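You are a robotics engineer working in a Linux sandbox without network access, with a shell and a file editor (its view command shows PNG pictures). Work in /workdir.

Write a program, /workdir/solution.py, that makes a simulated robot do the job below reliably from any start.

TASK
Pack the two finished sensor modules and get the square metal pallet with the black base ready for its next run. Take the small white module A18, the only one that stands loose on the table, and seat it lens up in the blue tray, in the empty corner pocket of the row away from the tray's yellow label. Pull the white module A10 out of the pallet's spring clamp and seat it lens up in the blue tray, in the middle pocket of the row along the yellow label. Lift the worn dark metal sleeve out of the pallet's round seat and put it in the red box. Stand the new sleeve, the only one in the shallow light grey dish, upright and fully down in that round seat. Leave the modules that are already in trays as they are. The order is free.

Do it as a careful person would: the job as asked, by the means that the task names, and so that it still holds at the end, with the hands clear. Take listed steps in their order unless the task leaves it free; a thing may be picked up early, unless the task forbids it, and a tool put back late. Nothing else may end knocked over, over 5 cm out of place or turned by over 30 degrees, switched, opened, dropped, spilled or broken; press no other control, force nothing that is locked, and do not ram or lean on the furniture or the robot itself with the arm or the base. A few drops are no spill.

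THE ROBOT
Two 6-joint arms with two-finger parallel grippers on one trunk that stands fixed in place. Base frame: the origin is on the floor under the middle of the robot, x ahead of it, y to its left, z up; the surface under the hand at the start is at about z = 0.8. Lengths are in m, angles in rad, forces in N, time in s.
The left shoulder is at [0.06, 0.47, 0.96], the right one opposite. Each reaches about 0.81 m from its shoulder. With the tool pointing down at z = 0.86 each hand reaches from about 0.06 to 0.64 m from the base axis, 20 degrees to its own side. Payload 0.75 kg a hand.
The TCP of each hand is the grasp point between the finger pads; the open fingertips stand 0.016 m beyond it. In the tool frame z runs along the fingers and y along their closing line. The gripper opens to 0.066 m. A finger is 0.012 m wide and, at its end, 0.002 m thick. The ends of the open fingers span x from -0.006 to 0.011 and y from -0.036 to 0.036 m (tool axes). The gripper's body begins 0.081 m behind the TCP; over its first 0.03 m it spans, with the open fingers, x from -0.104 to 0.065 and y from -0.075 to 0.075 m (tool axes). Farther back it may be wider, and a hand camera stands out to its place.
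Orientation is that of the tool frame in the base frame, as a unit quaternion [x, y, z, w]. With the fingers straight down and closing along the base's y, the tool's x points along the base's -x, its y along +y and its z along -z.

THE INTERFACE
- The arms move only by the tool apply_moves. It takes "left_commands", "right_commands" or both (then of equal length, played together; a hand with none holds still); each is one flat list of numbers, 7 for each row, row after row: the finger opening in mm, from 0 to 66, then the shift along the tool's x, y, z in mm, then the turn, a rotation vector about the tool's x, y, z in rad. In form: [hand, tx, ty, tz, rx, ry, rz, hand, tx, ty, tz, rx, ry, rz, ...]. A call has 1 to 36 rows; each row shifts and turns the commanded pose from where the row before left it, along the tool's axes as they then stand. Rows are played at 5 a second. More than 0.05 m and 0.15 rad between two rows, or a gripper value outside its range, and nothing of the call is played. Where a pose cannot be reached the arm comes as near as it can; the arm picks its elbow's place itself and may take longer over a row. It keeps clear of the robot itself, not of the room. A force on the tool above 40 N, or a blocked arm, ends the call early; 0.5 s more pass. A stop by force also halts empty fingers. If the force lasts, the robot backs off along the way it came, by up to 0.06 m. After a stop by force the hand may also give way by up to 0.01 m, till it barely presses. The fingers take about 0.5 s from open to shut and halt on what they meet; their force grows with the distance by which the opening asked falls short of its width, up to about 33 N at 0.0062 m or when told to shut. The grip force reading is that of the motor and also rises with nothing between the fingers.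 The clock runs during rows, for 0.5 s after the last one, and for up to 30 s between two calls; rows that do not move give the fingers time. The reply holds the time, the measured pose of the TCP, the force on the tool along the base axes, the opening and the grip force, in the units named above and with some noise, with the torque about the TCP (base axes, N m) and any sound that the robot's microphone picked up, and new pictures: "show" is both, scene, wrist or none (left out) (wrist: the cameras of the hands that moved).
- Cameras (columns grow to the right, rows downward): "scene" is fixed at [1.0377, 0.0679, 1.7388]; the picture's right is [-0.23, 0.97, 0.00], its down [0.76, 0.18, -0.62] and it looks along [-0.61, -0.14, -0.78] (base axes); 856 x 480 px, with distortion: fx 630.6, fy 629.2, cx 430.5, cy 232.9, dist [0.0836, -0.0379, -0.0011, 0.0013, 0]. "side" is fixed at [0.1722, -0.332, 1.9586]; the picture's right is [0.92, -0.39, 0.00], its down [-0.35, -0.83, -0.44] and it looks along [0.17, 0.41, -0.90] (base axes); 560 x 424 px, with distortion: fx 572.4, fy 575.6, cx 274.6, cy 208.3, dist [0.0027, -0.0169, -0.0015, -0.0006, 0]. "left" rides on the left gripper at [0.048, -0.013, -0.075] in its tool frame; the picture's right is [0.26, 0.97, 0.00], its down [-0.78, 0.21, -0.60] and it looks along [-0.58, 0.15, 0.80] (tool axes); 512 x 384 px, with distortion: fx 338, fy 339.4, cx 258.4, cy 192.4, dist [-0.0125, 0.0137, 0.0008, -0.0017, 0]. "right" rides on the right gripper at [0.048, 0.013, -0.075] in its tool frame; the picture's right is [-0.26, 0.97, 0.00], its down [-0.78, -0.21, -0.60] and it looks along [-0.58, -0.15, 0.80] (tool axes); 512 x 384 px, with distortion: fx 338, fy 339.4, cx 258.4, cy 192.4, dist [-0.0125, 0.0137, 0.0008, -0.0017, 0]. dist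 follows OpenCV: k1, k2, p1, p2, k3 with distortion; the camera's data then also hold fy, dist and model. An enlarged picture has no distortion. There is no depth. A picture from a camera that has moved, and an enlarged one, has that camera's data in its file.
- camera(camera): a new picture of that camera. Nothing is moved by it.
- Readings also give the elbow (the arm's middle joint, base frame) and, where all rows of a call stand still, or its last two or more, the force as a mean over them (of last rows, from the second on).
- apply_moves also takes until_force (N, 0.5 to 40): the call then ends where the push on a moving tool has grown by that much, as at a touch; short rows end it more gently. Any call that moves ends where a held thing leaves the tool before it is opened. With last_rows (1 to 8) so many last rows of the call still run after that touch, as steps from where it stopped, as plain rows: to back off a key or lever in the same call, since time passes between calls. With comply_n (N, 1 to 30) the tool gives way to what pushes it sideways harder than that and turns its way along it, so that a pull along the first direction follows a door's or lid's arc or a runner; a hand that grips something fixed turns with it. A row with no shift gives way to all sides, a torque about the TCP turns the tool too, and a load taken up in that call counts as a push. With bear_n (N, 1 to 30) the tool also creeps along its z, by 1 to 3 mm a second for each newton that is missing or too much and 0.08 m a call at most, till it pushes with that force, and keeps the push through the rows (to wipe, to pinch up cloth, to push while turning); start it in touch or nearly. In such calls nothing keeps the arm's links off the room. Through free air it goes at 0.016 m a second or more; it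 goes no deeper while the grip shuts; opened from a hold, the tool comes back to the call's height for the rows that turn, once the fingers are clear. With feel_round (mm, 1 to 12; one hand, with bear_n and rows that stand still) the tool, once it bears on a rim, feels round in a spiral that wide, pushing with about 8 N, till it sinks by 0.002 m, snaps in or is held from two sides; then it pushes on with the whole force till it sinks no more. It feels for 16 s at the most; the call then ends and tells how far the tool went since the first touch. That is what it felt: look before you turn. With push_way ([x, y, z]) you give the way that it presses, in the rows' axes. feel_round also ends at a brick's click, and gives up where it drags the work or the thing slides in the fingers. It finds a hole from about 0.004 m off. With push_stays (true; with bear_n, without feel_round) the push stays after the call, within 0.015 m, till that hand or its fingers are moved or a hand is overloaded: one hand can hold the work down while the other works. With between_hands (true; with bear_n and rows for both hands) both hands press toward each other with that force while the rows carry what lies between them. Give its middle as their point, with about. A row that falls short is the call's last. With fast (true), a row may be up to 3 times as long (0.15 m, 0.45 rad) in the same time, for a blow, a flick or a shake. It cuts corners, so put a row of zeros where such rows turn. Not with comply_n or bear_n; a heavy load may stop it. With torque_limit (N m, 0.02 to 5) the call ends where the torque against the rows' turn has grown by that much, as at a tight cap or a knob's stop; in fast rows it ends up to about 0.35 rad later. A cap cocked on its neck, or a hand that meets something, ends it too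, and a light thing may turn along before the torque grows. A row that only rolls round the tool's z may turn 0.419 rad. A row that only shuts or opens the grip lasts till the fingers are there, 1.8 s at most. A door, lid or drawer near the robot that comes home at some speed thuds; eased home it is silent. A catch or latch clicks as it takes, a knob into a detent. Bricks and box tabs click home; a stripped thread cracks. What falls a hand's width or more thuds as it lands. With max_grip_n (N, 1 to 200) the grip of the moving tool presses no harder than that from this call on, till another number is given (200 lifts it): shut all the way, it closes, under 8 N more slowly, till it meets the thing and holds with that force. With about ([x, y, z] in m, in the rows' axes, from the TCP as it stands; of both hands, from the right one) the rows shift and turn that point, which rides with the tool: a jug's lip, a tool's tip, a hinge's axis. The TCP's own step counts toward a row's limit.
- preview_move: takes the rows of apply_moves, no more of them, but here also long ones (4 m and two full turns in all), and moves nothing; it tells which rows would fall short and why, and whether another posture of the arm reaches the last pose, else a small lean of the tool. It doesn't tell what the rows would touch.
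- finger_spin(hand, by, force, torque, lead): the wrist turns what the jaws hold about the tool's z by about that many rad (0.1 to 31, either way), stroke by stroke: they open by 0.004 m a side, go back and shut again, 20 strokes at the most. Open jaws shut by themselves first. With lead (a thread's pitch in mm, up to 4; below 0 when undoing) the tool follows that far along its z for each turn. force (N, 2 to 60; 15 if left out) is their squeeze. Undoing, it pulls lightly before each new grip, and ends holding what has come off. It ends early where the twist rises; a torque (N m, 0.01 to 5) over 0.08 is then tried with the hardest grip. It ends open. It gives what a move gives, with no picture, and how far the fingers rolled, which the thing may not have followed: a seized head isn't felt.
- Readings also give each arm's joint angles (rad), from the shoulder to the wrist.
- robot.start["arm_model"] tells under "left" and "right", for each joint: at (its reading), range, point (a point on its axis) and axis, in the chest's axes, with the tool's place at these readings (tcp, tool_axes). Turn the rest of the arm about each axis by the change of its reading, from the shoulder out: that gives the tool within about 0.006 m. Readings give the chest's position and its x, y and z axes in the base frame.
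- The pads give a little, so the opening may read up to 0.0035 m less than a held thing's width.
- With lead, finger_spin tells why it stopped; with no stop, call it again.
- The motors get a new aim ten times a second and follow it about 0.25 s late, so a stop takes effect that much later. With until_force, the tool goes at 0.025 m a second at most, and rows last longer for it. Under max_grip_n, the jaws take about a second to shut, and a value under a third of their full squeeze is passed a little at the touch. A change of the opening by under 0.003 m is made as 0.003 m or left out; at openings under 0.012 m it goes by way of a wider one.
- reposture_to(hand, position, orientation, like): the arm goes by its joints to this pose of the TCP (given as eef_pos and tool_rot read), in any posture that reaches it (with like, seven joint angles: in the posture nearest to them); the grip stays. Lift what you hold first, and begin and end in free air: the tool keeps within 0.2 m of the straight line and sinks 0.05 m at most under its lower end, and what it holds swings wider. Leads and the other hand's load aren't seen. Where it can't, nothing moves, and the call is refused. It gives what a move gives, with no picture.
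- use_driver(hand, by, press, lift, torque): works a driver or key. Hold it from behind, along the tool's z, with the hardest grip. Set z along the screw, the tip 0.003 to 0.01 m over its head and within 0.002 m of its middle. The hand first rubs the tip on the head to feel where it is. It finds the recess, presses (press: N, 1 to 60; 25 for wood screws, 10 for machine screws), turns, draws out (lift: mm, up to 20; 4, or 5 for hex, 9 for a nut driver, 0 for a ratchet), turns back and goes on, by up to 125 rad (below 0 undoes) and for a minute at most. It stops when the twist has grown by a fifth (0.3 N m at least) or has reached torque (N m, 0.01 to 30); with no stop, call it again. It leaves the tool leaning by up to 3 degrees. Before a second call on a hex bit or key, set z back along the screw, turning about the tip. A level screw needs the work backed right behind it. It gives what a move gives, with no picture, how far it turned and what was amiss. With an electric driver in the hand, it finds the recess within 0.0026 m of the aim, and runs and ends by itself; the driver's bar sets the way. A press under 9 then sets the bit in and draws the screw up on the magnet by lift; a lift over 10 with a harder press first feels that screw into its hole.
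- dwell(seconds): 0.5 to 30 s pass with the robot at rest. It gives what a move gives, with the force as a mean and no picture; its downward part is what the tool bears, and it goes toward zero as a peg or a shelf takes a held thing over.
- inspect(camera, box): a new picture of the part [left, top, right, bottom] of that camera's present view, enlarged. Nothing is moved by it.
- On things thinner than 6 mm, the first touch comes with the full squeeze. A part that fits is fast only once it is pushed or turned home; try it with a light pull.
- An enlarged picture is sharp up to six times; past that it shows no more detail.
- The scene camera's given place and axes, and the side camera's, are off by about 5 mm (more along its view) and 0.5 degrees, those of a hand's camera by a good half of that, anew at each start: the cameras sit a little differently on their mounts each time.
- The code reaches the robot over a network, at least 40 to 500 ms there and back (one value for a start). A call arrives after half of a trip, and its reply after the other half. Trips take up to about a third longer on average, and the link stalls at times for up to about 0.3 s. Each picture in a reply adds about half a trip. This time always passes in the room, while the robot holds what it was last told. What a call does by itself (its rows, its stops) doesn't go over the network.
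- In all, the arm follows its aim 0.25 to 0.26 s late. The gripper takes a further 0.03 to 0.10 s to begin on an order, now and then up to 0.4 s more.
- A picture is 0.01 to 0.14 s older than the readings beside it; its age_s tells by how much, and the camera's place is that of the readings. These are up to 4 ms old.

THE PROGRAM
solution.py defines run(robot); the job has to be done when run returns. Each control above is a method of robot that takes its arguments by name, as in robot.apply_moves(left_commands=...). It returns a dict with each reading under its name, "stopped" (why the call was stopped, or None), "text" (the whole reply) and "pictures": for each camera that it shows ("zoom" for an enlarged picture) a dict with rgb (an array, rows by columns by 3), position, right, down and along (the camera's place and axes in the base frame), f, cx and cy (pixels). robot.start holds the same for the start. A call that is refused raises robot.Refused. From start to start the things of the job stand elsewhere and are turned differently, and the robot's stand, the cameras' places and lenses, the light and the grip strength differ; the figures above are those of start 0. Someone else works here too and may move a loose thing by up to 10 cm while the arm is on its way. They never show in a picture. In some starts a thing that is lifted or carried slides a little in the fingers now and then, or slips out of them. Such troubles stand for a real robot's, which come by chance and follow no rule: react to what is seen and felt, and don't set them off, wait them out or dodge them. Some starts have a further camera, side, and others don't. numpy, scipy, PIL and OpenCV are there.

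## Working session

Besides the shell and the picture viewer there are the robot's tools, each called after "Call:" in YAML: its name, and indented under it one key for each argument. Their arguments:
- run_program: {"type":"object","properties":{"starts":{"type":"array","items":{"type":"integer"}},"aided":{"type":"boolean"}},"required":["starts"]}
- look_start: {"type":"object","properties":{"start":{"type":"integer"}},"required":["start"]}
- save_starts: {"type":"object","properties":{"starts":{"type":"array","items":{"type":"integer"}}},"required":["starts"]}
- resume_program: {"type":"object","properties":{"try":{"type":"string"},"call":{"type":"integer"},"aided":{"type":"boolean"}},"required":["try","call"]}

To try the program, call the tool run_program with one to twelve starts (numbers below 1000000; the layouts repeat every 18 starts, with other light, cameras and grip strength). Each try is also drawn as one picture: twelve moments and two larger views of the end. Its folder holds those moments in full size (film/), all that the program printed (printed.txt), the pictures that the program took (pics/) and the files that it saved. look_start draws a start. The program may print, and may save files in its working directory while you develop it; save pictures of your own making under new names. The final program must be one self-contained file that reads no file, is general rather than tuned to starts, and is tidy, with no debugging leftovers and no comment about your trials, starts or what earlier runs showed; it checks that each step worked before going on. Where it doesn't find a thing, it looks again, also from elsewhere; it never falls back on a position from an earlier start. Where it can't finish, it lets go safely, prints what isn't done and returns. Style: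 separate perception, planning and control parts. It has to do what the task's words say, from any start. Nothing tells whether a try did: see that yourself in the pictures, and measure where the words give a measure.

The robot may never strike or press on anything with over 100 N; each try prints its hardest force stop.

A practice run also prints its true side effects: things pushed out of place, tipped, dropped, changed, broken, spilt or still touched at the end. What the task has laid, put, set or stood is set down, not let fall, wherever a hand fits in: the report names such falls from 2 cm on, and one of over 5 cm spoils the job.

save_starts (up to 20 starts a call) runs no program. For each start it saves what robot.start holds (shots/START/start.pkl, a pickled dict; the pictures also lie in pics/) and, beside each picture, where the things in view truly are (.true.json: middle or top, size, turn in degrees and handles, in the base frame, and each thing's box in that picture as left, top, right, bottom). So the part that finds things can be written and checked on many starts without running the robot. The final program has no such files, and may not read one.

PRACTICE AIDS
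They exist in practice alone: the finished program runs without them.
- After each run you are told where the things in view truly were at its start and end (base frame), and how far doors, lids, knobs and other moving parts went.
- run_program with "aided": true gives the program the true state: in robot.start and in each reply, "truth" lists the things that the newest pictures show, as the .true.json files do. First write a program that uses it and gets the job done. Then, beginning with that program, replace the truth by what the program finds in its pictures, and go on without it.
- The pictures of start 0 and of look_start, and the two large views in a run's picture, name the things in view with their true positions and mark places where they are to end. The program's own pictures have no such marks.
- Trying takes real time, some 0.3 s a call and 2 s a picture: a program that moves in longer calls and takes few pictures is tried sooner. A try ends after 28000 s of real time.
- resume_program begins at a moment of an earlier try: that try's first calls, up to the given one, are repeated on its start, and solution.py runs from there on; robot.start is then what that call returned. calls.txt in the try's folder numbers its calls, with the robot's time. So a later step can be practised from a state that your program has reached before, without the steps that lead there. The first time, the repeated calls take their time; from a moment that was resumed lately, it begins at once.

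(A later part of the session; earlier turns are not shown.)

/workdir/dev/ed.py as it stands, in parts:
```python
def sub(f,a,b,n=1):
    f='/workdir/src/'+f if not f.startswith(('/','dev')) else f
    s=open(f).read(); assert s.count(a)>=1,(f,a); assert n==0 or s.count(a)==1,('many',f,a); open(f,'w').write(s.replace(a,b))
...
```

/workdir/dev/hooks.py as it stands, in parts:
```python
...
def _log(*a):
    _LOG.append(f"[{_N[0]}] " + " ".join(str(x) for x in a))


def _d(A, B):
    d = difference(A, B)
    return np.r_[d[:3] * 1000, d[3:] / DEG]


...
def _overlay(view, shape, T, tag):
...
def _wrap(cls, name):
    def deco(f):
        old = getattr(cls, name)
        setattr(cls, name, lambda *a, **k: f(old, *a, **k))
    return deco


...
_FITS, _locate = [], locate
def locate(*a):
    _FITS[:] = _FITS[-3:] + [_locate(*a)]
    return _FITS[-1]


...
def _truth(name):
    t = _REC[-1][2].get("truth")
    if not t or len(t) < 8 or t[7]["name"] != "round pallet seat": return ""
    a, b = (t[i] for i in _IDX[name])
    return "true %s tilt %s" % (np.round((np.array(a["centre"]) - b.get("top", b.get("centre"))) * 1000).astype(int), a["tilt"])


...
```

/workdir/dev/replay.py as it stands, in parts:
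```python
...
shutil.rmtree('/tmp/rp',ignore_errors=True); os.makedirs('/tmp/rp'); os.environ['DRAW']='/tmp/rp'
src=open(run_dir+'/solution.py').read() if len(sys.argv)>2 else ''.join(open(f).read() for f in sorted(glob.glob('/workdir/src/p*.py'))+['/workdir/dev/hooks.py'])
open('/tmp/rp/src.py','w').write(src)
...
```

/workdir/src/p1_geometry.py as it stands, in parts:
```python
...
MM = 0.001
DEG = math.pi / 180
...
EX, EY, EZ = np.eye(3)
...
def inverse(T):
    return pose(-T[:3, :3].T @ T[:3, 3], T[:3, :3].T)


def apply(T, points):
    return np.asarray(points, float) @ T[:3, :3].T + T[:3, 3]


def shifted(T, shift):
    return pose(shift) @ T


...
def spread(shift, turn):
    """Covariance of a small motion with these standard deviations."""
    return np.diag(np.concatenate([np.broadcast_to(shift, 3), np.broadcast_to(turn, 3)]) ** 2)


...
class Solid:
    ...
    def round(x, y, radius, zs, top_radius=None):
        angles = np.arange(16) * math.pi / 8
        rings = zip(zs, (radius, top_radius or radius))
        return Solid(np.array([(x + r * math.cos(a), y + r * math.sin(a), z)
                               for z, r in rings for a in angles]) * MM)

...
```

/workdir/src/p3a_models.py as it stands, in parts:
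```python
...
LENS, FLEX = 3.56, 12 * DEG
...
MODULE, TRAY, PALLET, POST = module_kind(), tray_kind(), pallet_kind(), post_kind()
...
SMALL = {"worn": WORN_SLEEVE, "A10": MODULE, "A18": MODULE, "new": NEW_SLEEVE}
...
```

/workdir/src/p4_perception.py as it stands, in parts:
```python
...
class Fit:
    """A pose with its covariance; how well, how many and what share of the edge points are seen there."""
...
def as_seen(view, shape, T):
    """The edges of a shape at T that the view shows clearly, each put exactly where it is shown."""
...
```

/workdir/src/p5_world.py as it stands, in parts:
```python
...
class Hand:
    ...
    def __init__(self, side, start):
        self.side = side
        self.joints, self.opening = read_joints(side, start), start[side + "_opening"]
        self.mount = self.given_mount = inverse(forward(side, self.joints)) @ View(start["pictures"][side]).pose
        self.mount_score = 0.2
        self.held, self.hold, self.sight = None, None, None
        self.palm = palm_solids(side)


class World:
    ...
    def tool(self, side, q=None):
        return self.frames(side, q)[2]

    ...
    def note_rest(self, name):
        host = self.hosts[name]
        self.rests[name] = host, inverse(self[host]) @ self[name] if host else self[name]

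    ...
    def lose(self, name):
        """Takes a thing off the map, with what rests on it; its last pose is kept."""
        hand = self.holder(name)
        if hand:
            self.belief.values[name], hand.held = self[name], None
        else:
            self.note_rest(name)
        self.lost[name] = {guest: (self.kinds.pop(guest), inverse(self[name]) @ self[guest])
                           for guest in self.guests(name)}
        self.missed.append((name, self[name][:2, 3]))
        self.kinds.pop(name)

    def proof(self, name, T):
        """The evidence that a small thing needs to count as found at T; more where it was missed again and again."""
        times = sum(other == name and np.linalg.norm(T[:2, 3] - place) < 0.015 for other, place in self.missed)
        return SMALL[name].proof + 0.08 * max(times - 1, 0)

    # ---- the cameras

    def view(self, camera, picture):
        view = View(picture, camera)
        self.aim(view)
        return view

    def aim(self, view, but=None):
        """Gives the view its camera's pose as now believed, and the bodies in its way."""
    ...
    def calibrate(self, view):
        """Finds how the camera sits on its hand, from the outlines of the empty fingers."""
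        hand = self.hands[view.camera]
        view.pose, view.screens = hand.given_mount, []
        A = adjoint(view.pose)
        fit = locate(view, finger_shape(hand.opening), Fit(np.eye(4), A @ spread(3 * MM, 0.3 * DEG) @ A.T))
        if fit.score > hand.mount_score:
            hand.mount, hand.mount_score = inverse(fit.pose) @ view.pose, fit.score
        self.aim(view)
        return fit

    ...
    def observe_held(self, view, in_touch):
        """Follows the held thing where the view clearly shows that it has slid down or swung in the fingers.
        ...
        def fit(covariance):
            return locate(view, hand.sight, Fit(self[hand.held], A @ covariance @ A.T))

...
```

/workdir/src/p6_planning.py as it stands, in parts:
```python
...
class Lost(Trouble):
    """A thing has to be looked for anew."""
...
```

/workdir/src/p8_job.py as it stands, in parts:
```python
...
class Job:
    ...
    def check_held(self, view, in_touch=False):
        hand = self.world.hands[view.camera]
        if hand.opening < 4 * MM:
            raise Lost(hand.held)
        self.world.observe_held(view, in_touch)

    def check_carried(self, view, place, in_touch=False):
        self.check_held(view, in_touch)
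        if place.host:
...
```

View /workdir/v/a.png

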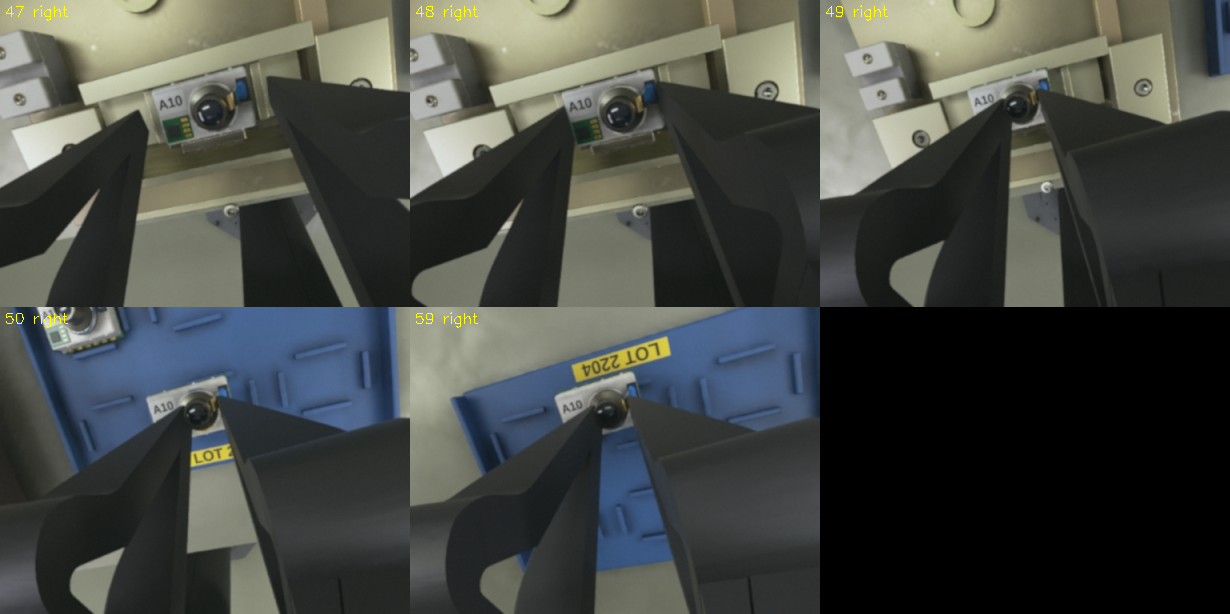

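```bash
cd /workdir; cat src/p3a_models.py | sed -n 1,130p; sed -n 1,215p src/p4_perception.py
```

```text
class Kind:
    """A sort of thing: its look, its bulk and the turn after which it looks about the same.

    `proof` is the evidence that a close look must give before it counts as found.
    """

    def __init__(self, shape, hull, period=2 * math.pi, proof=0.25):
        self.shape, self.hull, self.period, self.proof = shape, hull, period, proof
        self.sought = self
        self.corners = np.vstack([solid.corners for solid in hull])
        self.middle = (self.corners.min(axis=0) + self.corners.max(axis=0)) / 2
        self.radius = np.linalg.norm(self.corners[:, :2], axis=1).max()


# Where the lens stands on a module (mm), and the direction from it to the flex cable.
LENS, FLEX = 3.56, 12 * DEG


def module_kind():
    """The origin is in the middle of the foot, and x points to the end with the lens."""
    s, lens = Shape(1.0), LENS
    s.solids += [Solid.box((-17, 17), (-11, 11), (0, 3.2)), Solid.box((-15.8, 15.8), (-9.6, 9.6), (3.2, 10.5)),
                 Solid.round(lens, 0, 8.2, (11, 14.5), 7.4), Solid.round(lens, 0, 7.2, (14.5, 16.5)),
                 Solid.box((7.5, 13.5), (0.5, 5), (13, 25)), Solid.box((12.7, 16), (-1, 7), (11, 12.4)),
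                 Solid.box((-15.3, -5.5), (-9, -0.6), (11, 11.9))]
    s.detail = 2.5
    s.rectangle((-17, 17), (-10.8, 10.8), 0.35, GREEN, below=True, sides="xXY")
    s.rectangle((-17, 17), (-10.8, 10.8), 0.25, ANY, below=True, sides="y")
    s.rectangle((-16.3, 16.3), (-10.9, 10.9), 3.3, -DEEP_GREEN, trim=2, below=True, sides="xX")
    s.detail = 100
    s.corners(16.2, 10, (4, 10.5))
    s.rectangle((-16.45, 16.45), (-10.2, 10.2), 11.0, BRIGHT, trim=2, sides="xyY", only=FAR)
    s.rectangle((-16.15, 16.15), (-9.9, 9.9), 10.9, BRIGHT, trim=2, sides="xyY", only=NEAR)
    s.rectangle((-15.33, -5.51), (-9.05, -0.59), 12.13, DEEP_GREEN)
    s.rectangle((12.5, 16.4), (-1.16, 7.08), 12.67, DARK, sides="XyY")
    s.circle(lens, 0, 12.44, 7.86, DARK, NEAR)
    s.circle(lens, 0, 15.49, 7.86, DARK, FAR)
    s.circle(lens, 0, 16.93, 7.38, DARK, NEAR)
    s.barrel(lens, 0, 4.82, (19, 26), DARK)
    s.circle(lens, 0, 25.79, 5.11, ANY, FAR)
    s.circle(lens, 0, 27, 3.83, DARK)
    return Kind(s, [Solid.box((-17, 17), (-11, 11), (0, 12)), Solid.round(lens, 0, 8, (12, 27), 5.5)])


def sleeve_kind(bore):
    """The far side of the mouth may glint, so its edge can be either darker or brighter."""
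    s = Shape(1.0)
    s.barrel(0, 0, 7.3, (1.5, 21.5))
    s.circle(0, 0, 0.2, 7.3, ANY, NEAR)
    s.circle(0, 0, 23.0, bore, DARK, NEAR)
    s.circle(0, 0, 23.0, bore, DARK if bore < 6 else ANY, FAR)
    if bore < 6:
        s.circle(0, 0, 23.2, 7.3, ANY, FAR)
    return Kind(s, [Solid.round(0, 0, 7.4, (0, 23.2))], period=0, proof=0.35)


def tray_kind():
    """The yellow label lies on the side of -x."""
    s = Shape(2.5)
    s.solids.append(Solid.box((-59.5, 59.5), (-84.5, 84.5), (0, 4)))
    s.rectangle((-59.8, 59.8), (-81, 81), 4.44, BLUE, sides="xX", only=FAR)
    s.rectangle((-59.8, 59.8), (-84.9, 84.9), 1.5, BLUE, below=True)
    s.rectangle((-57, -48.8), (-23.1, 23.1), 5.75, YELLOW)
    s.paint((-40, 50), (-70, 70), 5, (-1, 0, 1))
    s.paint((-55, -51), (-21, 21), 5.75, (0.5, 0.5, -1))
    hull = [Solid.box((-60, 60), (-85, 85), (0, 5)), Solid.box((-42, 42), (-75, 75), (5, 9))]
    for sign in (1, -1):
        hull.append(Solid.box((-59.8, 59.8), (sign * 82.1, sign * 84.9), (5, 14)))
        s.solids.append(hull[-1])
        s.line((-59.8, sign * 84.9, 14), (59.8, sign * 84.9, 14), sign * EY, BLUE, 2, FAR)
    s.detail = 2.3
    for sign in (1, -1):
        s.line((-59.8, sign * 82.1, 14), (59.8, sign * 82.1, 14), -sign * EY, BRIGHT, 2, NEAR)
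    for x, y, sign in itertools.product((-27, 27), (-54, 0, 54), (1, -1)):
        for xs, ys, long_sides in ((sorted((x + sign * 12.73, x + sign * 14.9)), (y - 11.7, y + 11.7), "xX"),
                                   ((x - 8.5, x + 8.5), sorted((y + sign * 18.52, y + sign * 21.03)), "yY")):
            s.solids.append(Solid.box(xs, ys, (5, 8)))
            s.rectangle(xs, ys, 9.0, BRIGHT, only=FAR)
            s.rectangle(xs, ys, 8.8, BRIGHT, only=NEAR)
            s.rectangle(xs, ys, 4.9, DARK, below=True, sides=long_sides)
    return Kind(s, hull, proof=0.16)


def pallet_kind():
    """The spring clamp lies on the side of -x."""
    s = Shape(2.5)
    s.solids += [Solid.box((-80, 80), (-80, 80), (18, 44)), Solid.box((-79, 77), (-78, 78), (44, 47)),
                 Solid.box((-50, -19), (-43, 38), (47, 58)), Solid.round(21, 12, 11.2, (47, 47.5))]
    s.rectangle((-79.6, 77.3), (-78.1, 78.1), 47)
    for x, y, z, radius in ((59.8, 58.1, 47, 5.44), (12.8, -60.1, 47, 5.44), (32.5, -60.1, 47, 2.3),
                            (-36.2, -55.1, 69, 4), (-36.2, 53.2, 62, 4), (21, 12, 51.2, 8.6)):
        s.circle(x, y, z, radius, DARK)
    s.circle(21, 12, 51.2, 11.45)
    s.circle(21, 12, 47, 11.45, ANY, NEAR)
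    first = len(s.solids)
    s.block((-13.3, 31.7), (-52.9, -44), (48, 54.3), foot=None, upright=False)
    s.block((-54.1, -16.4), (-64.9, -43.6), (47, 69))
    s.block((-18.7, -11.3), (-43.6, 38.2), (47, 68.1))
    s.block((-54.1, -50.8), (-43.6, 38.2), (47, 68.1), upright=False)
    s.block((-54.1, -20.4), (38.2, 76.1), (47, 62))
    s.block((-16.1, 11.5), (52.3, 74.1), (47, 65.5), top=None, foot=BRIGHT, upright=False, trim=2)
    s.rectangle((-16.1, -5), (52.3, 74.1), 65.5, BRIGHT, 2)
    s.rectangle((0.4, 11.5), (52.3, 74.1), 65.5, BRIGHT, 2)
    return Kind(s, [Solid.box((-80, 80), (-80, 80), (0, 47)), Solid.box((-54, -12), (-44, 38), (47, 62.3)),
                    Solid.box((-54, -46), (44, 76), (47, 72)), Solid.round(21, 12, 11.5, (47, 51.2))] + s.solids[first:], proof=0.33)


def tub_kind(x, y, height, wall, floor, tone):
    s = Shape(2.5)
    for sign in (1, -1):
        s.solids += [Solid.box((sign * (x - 2), sign * (x - 0.7)), (0.7 - y, y - 0.7), (0, height - 1)),
                     Solid.box((0.7 - x, x - 0.7), (sign * (y - 2), sign * (y - 0.7)), (0, height - 1))]
    s.rectangle((-x, x), (-y, y), height, tone, 6, only=FAR)
    if tone is BRIGHT:
        s.rectangle((-x, x), (-y, y), height + 0.5, tone, 6, only=NEAR)
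    else:
        s.rectangle((-x, x), (-y, y), 0.4, tone, 6, below=True)
        s.paint((-30, 30), (-40, 40), height / 2, (1, -1, 0))
    s.detail = wall
    s.rectangle((wall - x, x - wall), (wall - y, y - wall), height + 0.2, DARK, 4)
    hull = [Solid.box((-x, x), (-y, y), (0, floor))]
    for sign in (1, -1):
        hull += [Solid.box((sign * (x - 3), sign * x), (-y, y), (0, height)),
                 Solid.box((-x, x), (sign * (y - 3), sign * y), (0, height))]
    return Kind(s, hull, math.pi, proof=0.16)


def dish_kind():


# ======================================================================== perception

class View:
    """A picture with its camera. Other bodies that stand in the way go into `screens`."""

    def __init__(self, picture, camera=None):
        self.camera = camera
        self.rgb = np.asarray(picture["rgb"])
        axes = np.array([picture["right"], picture["down"], picture["along"]], float).T
        u, _, vt = np.linalg.svd(axes)
        self.pose = pose(picture["position"], u @ vt)
        self.focal = np.array([picture["f"], picture.get("fy", picture["f"])], float)
        self.centre = np.array([picture["cx"], picture["cy"]], float) - 0.5
        self.lens = np.array(picture.get("dist", np.zeros(5)), float)
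        self.size = np.array(self.rgb.shape[1::-1])
        self.tones = np.log(self.rgb.astype(np.float32) + 20)
        self.screens = []
        self._slopes = {}

    def project(self, points):
        """Pixels of points, and their depths."""
        local = (np.asarray(points, float) - self.pose[:3, 3]) @ self.pose[:3, :3]
        depth = local[..., 2]
        x, y = np.clip(np.moveaxis(local[..., :2], -1, 0) / np.maximum(depth, 1e-4), -5, 5)
        k1, k2, p1, p2, k3 = self.lens
        r2 = np.minimum(x * x + y * y, 1.3)
        radial = 1 + r2 * (k1 + r2 * (k2 + r2 * k3))
        bent = np.stack([x * radial + 2 * p1 * x * y + p2 * (r2 + 2 * x * x),
                         y * radial + 2 * p2 * x * y + p1 * (r2 + 2 * y * y)], axis=-1)
        return bent * self.focal + self.centre, depth

    def on_level(self, pixels, z):
        """Where the lines of sight through these pixels meet the level z."""
        matrix = np.array([[self.focal[0], 0, self.centre[0]], [0, self.focal[1], self.centre[1]], [0, 0, 1]])
        flat = cv2.undistortPoints(np.asarray(pixels, float).reshape(-1, 1, 2), matrix, self.lens)[:, 0]
        rays = np.c_[flat, np.ones(len(flat))] @ self.pose[:3, :3].T
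        eye = self.pose[:3, 3]
        return eye + rays * ((z - eye[2]) / np.minimum(rays[:, 2], -0.05))[:, None]

    def inside(self, pixels, margin=2):
        return ((pixels >= margin) & (pixels <= self.size - 1 - margin)).all(axis=-1)

    def screened(self, points):
        hidden = np.zeros(len(points), bool)
        for solid in self.screens:
            hidden |= solid.hides(self.pose[:3, 3], points, 0.4 * MM)
        return hidden

    def slopes(self, blur):
        """Steps of the tones along the columns and the rows, for edges of this width."""
        if blur not in self._slopes:
            soft = cv2.GaussianBlur(self.tones, (0, 0), blur)
            gain = 2.5 * math.hypot(blur, 1.0) / 8
            self._slopes[blur] = (cv2.Sobel(soft, cv2.CV_32F, 1, 0) * gain,
                                  cv2.Sobel(soft, cv2.CV_32F, 0, 1) * gain)
        return self._slopes[blur]


def sample(image, pixels):
    """The image's values at pixels of any array shape."""
    flat = pixels.reshape(-1, 2).astype(np.float32)
    padded = np.vstack([flat, np.zeros((-len(flat) % 512, 2), np.float32)]).reshape(-1, 512, 2)
    values = cv2.remap(image, padded, None, cv2.INTER_LINEAR, borderMode=cv2.BORDER_CONSTANT)
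    return values.reshape(padded.shape[0] * 512, -1)[:len(flat)].reshape(pixels.shape[:-1] + (-1,))


def thinned(items, most):
    return items[np.linspace(0, len(items) - 1, most).astype(int)] if len(items) > most else items


class Outline:
    """The edge points of a shape that a view shows, with the shape at a given pose."""

    def __init__(self, view, shape, T, most=700, blur=1.0, clipped=True):
        eye = apply(inverse(T), view.pose[:3, 3])
        rows = shape.edges_from(eye)
        sight = unit(eye - rows[:, :3])
        keep = np.abs((sight * rows[:, 3:6]).sum(axis=1)) < 0.93
        keep &= (sight * rows[:, 6:9]).sum(axis=1) * rows[:, 12] >= 0.08 * np.abs(rows[:, 12])
        pixels, depth = view.project(apply(T, rows[:, :3]))
        widths = rows[:, 13] * np.abs((np.cross(rows[:, 3:6], rows[:, 6:9]) * sight).sum(axis=1))
        keep = np.flatnonzero(keep & (widths * view.focal[0] > 2 * blur * depth))
        keep = thinned(keep, 3 * most)
        for solid in shape.solids:
            keep = keep[~solid.hides(eye, rows[keep, :3] + 0.3 * MM * sight[keep], -0.15 * MM)]
        whole = max(len(keep), 1)
        if clipped:
            keep = keep[(depth[keep] > 0.03) & view.inside(pixels[keep], 3)]
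            keep = keep[~view.screened(apply(T, rows[keep, :3]))]
        rows, self.share = rows[thinned(keep, most)], len(keep) / whole
        self.view, self.rows, self.tones = view, rows, rows[:, 9:12]
        self.place(T)

    def __len__(self):
        return len(self.rows)

    def place(self, T):
        self.points = apply(T, self.rows[:, :3])
        self.pixels, self.depth = self.view.project(self.points)
        along, outward = (self.view.project(apply(T, self.rows[:, :3] + 1e-4 * self.rows[:, k:k + 3]))[0]
                          - self.pixels for k in (3, 6))
        normals = unit(along[:, ::-1] * (1, -1))
        self.normals = normals * np.where((normals * outward).sum(axis=1) < 0, -1, 1)[:, None]

    def steps(self, pixels, blur):
        """Step of the tones across each edge point (points, trials, 2), and how large it is along."""
        gx, gy = (sample(image, pixels) for image in self.view.slopes(blur))
        nx, ny = self.normals.T[:, :, None, None].astype(np.float32)
        across, along = gx * nx + gy * ny, gx * ny - gy * nx
        signed = -(across * self.tones[:, None].astype(np.float32)).sum(axis=2)
        across = np.where(self.tones.any(axis=1)[:, None], signed, np.linalg.norm(across, axis=2))
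        return across, np.linalg.norm(along, axis=2)

    def likeness(self, pixels, blur):
        """From about -1 to 1: how well the picture shows each edge point at each trial pixel."""
        across, along = self.steps(pixels, blur)
        return (across - along) / (np.abs(across) + along + 0.15)

    def matches(self, reach, blur=0.8):
        """For each point, how far out along its normal the picture's edge lies, and a weight."""
        offsets = np.arange(-math.ceil(2.5 * reach) - 1, math.ceil(2.5 * reach) + 1.01, 0.5)
        across, along = self.steps(self.pixels[:, None] + offsets[:, None] * self.normals[:, None], blur)
        before, here, after = across[:, :-2], across[:, 1:-1], across[:, 2:]
        peak = (here > before) & (here >= after) & (here > 0.04)
        found = offsets[1:-1] + 0.25 * (after - before) / np.maximum(2 * here - before - after, 1e-6)
        clear = np.clip((here - along[:, 1:-1]) / (np.abs(here) + 0.15), 0, 1)
        weight = np.where(peak, clear ** 2 * np.exp(-0.5 * np.minimum((found / reach) ** 2, 60)), 0)
        total = weight.sum(axis=1)
        return (weight * np.where(peak, found, 0)).sum(axis=1) / (total + 1e-9), total / (total + 0.15)

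    def gradients(self, T):
        """How each point moves along its normal, in pixels, with a small motion of the shape."""
        view = self.view
        local = apply(inverse(view.pose), self.points)
        depth = np.maximum(local[:, 2], 0.02)
        pull = self.normals * view.focal / depth[:, None]
        pull = np.c_[pull, -(pull * local[:, :2]).sum(axis=1) / depth]
        pull = pull @ view.pose[:3, :3].T @ T[:3, :3]
        return np.c_[pull, np.cross(self.rows[:, :3], pull)]


class Fit:
    """A pose with its covariance; how well, how many and what share of the edge points are seen there."""

    def __init__(self, T, covariance, score=0.0, count=0, share=0.0):
        self.pose, self.covariance, self.score, self.count, self.share = T, covariance, score, count, share

    @property
    def evidence(self):
        return self.score * math.sqrt(self.share)


def refine(view, shape, prior, start=None, reach=4.0):
    """Pulls the shape's edges onto the picture's, weighed against the prior."""
    T = prior.pose if start is None else start
    belief = np.linalg.inv(prior.covariance)
    information = belief
    for width in np.geomspace(reach, 0.9, 4):
        outline = Outline(view, shape, T)
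        if len(outline) < 12:
            return Fit(prior.pose, prior.covariance)
        noise = np.hypot(1.2, 0.4 * MM * view.focal[0] / outline.depth)
        for _ in range(3):
            offsets, weights = outline.matches(width)
            J = outline.gradients(T)
            weighted = J.T * (weights / noise ** 2)
            information = belief + weighted @ J
            T = T @ twist(np.linalg.solve(information, weighted @ offsets - belief @ difference(prior.pose, T)))
            outline.place(T)
    score = outline.likeness(outline.pixels[:, None], 1.0).mean()
    return Fit(T, np.linalg.inv(information), float(score), len(outline), outline.share)


def as_seen(view, shape, T):
    """The edges of a shape at T that the view shows clearly, each put exactly where it is shown."""
    outline = Outline(view, shape, T)
    for reach in (1.2, 0.7, 0.5):
        offsets, _ = outline.matches(reach)
        shifts = outline.normals * (offsets * outline.depth / view.focal[0])[:, None]
        outline.rows[:, :3] += shifts @ view.pose[:3, :2].T @ T[:3, :3]
        outline.place(T)
    seen = Shape(shape.spacing)
    seen.rows = outline.rows[outline.likeness(outline.pixels[:, None], 1.0)[:, 0] > 0.3]
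    seen.rows[:, 12] = 0
    return seen


def best_shifts(view, shape, T, reach, blur, count=1):
    """Slides the shape's outline over the picture; the best (likeness, pose) pairs."""
    outline = Outline(view, shape, T, most=160, blur=blur)
    if len(outline) < 12:
        return []
    line = np.arange(-math.ceil(reach / blur), math.ceil(reach / blur) + 1) * blur
    shifts = np.stack(np.meshgrid(line, line), axis=-1)
    scores = outline.likeness(outline.pixels[:, None] + shifts.reshape(1, -1, 2), blur).mean(axis=0)
    scores = scores.reshape(shifts.shape[:2])
    peaks = np.argwhere(scores >= cv2.dilate(scores, np.ones((3, 3))))
    peaks = peaks[np.argsort(-scores[tuple(peaks.T)])[:count]]
    scale = outline.depth.mean() / view.focal
    return [(scores[i, j], shifted(T, view.pose[:3, :2] @ (shifts[i, j] * scale))) for i, j in peaks]


def locate(view, shape, prior):
    """The best fit of a shape within the reach of the prior."""
    T, C = prior.pose, prior.covariance
    outline = Outline(view, shape, T, most=60, clipped=False)
    if not len(outline) or not view.inside(outline.pixels, -150).any():
        return Fit(T, C)
    J = outline.gradients(T)[view.inside(outline.pixels, -150)]
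    doubt = min(math.sqrt(np.percentile(((J @ C) * J).sum(axis=1), 80)), 50)
    starts, blur = [T], 1.0
    if doubt > 1.5:
        size = np.ptp(np.clip(outline.pixels, 0, view.size), axis=0).max() / 2
```

```bash
cd /workdir; cat dev/replay.py; cat dev/ed.py; cat dev/faults.py; python3 - <<'E'
import sys
sys.path.insert(0,'/workdir/dev')
from ed import *
sub('p5_world.py','''        self.held, self.hold, self.sight = None, None, None
''','''        self.held = self.hold = self.sight = self.width = None
''')
sub('p5_world.py','''        hand = self.hands[view.camera]
        self.aim(view, but=name)
        hand.sight = as_seen(view, self.kinds[name].shape, self[name])
        self.note_rest(name)
        hand.held, hand.hold, self.hosts[name] = name, inverse(self.tool(hand.side)) @ self[name], None
''','''        self.note_rest(name)
        self._note_hold(view, name, self[name])

    def _note_hold(self, view, name, T):
        hand = self.hands[view.camera]
        self.aim(view, but=name)
        hand.sight, hand.width = as_seen(view, self.kinds[name].shape, T), hand.opening
        hand.held, hand.hold, self.hosts[name] = name, inverse(self.tool(hand.side)) @ T, None

    def observe_caught(self, view):
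        """Finds a module whose body has slid out of the fingers, so that they have shut on its lens tube."""
        hand = self.hands[view.camera]
        self.aim(view, but=hand.held)
        off_centre = apply(hand.hold, np.array([LENS, 0, 20]) * MM)[1]
        T = shifted(self[hand.held], -off_centre * self.tool(hand.side)[:3, 1])
        fits = [locate(view, MODULE.shape, Fit(shifted(T, -drop * MM * EZ), spread(2 * MM, 5 * DEG)))
                for drop in (8, 12, 16)]
        self._note_hold(view, hand.held, max(fits, key=lambda fit: fit.evidence).pose)
''')
sub('p8_job.py','''            raise Lost(hand.held)
        self.world.observe_held(view, in_touch)
''','''            raise Lost(hand.held)
        if hand.opening < hand.width - 5 * MM and SMALL[hand.held] is MODULE:
            self.world.observe_caught(view)
        self.world.observe_held(view, in_touch)
''')
E
cat >> dev/hooks.py <<'E'


@_wrap(World, "observe_caught")
def _(old, w, view):
    h = w.hands[view.camera]
    T = w[h.held]
    old(w, view)
    _log("CAUGHT", h.held, [round(f.evidence, 2) for f in _FITS[-3:]], _d(T, w[h.held]), _truth(h.held))
    _overlay(view, h.sight, w[h.held], "caught")
E
./build.sh dev
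```

```text
# python3 dev/replay.py RUN [old]: replays recorded replies through the current (or that run's) code; overlays in /tmp/rp
import sys,os,pickle,glob,shutil,cv2
run_dir='/workdir/runs/'+sys.argv[1]
shutil.rmtree('/tmp/rp',ignore_errors=True); os.makedirs('/tmp/rp'); os.environ['DRAW']='/tmp/rp'
src=open(run_dir+'/solution.py').read() if len(sys.argv)>2 else ''.join(open(f).read() for f in sorted(glob.glob('/workdir/src/p*.py'))+['/workdir/dev/hooks.py'])
open('/tmp/rp/src.py','w').write(src)
G={}; exec(compile(src,'/tmp/rp/src.py','exec'),G)
REC=pickle.load(open(run_dir+'/rec.pkl','rb'))
def fat(rep): return dict(rep,pictures={k:dict(c,rgb=cv2.imdecode(c['rgb'],1)) for k,c in rep['pictures'].items()})
class End(BaseException): pass
class Fake:
    class Refused(Exception): pass
    def __init__(s): s.start=fat(REC[0][2]); s.i=0
    def __getattr__(s,name):
        def call(**kw):
            s.i+=1
            if s.i>=len(REC) or REC[s.i][0]!=name: raise End(f'diverged at {s.i}')
            return fat(REC[s.i][2])
        return call
G['run'](Fake())
def sub(f,a,b,n=1):
    f='/workdir/src/'+f if not f.startswith(('/','dev')) else f
    s=open(f).read(); assert s.count(a)>=1,(f,a); assert n==0 or s.count(a)==1,('many',f,a); open(f,'w').write(s.replace(a,b))
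def span(f,a,b,new):
    "replace from the start of a up to (not including) b; b None = to the end"
    f='/workdir/src/'+f if not f.startswith(('/','dev')) else f
    s=open(f).read(); i=s.index(a); j=len(s) if b is None else s.index(b,i+1); open(f,'w').write(s[:i]+new+s[j:])


# ---------------------------------------------------------------- fault injection (dev only)
_DONE = set()


def _shove(w, host, dx, dy, dyaw):
    c = w[host][:3, 3]
    M = pose(c + (dx, dy, 0), rot(dyaw * DEG * EZ)) @ pose(-c)
    for n in [host] + w.guests(host):
        w.belief.values[n] = M @ w.belief.values[n]
    _log("FAULT shove", host)


@_wrap(Planner, "carriage")
def _(old, p, name, goal):
    w = p.world
    if "shove" in _FAULT:
        host = goal.host if w.holder(name) else w.hosts[name]
        if host in ("tray", "box", "dish") and host not in _DONE:
            _DONE.add(host)
            a = np.random.default_rng(int(w.hands["left"].joints[0] * 1e6) % 1000).uniform(-1, 1)
            _shove(w, host, *{"tray": (0.06 * a, -0.05, 14 * a), "box": (-0.06 * a, 0.06, 25 * a), "dish": (-0.01, 0.07, 15 * a)}[host])
    return old(p, name, goal)


@_wrap(Arm, "travel")
def _(old, a, corners, show=True):
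    name = a.hand.held
    if name and name in _FAULT and name not in _DONE:
        _DONE.add(name)
        share = np.random.default_rng(int(abs(a.hand.joints[0]) * 1e6) % 1000).uniform(0.05, 1)
        path = between(corners, 0.03)
        k = max(1, int(share * (len(path) - 1)))
        a.follow(list(path[1:k + 1]), show=False)
        _log("FAULT drop", name, "from", a.world[name][:3, 3] * 1000)
        a.grip(a.hand.opening + 0.01)
        a.grip(0, show=True)
        raise Trouble("the held thing left the tool")
    return old(a, corners, show)


@_wrap(Arm, "glide")
def _(old, a, *poses, **k):
    name = a.hand.held
    if name and "L" + name in _FAULT and "L" + name not in _DONE and k.get("pace") == 6 * MM:
        _DONE.add("L" + name)
        share = np.random.default_rng(int(abs(a.hand.joints[0]) * 1e6) % 1000).uniform(0.3, 0.9)
        T = a.world.tool(a.side)
        old(a, T @ twist(share * difference(T, poses[0])), show=False, free=False)
        _log("FAULT drop", name, "from", a.world[name][:3, 3] * 1000)
        a.grip(a.hand.opening + 0.01)
        old(a, shifted(T, 0.06 * EZ), show=False, free=False)
        a.grip(0, show=True)
        raise Trouble("the held thing left the tool")
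    return old(a, *poses, **k)
```

```bash
cd /workdir; timeout 500 python3 dev/replay.py 026_start107 2>&1 | tail -3; grep -E "CAUGHT|held A10" /tmp/rp/log.txt | head -12; ls /tmp/rp | grep caught
```

```text
                                      ~~~~~~~~~~~~~~~~~^^^^^^^^^^^
KeyError: 'right'

[49] CAUGHT A10 [0.33, 0.36, 0.37] [ -6.2   1.  -15.3  -1.1   1.7   0.5] true [-12 201  81] tilt 1
[49]   held A10 still 0.68 slid 0.68 [ 0.  0.  0.  0. -0. -0.]  true [-12 201  81] tilt 1
[50]   held A10 still 0.62 slid 0.62 [-0.3  0.3  0.4  0.2  0.9  0.1]  true [ 2  8 38] tilt 3
[51]   held A10 still 0.61 slid 0.61 [-0.3  0.1  0.6 -0.1  0.9  0.1]  true [ 3  7 19] tilt 3
[52]   held A10 still 0.58 slid 0.58 [-0.3  0.6  0.8  1.   0.9  0.2]  true [ 3  7 18] tilt 4
[53]   held A10 still 0.44 slid 0.48 [-0.3  1.4  1.1  2.1  0.5  0.2] SLID true [ 3  7 18] tilt 5
[54]   held A10 still 0.47 slid 0.48 [-0.1 -0.  -0.1 -0.1  0.1  0. ]  true [ 3  8 18] tilt 7
[55]   held A10 still 0.48 slid 0.48 [-0.1 -0.1 -0.1 -0.2  0.   0.1]  true [ 4  9 18] tilt 7
[56]   held A10 still 0.48 slid 0.48 [-0.1 -0.1 -0.1 -0.3  0.2  0.1]  true [ 4  9 18] tilt 7
049_caught.jpg
```

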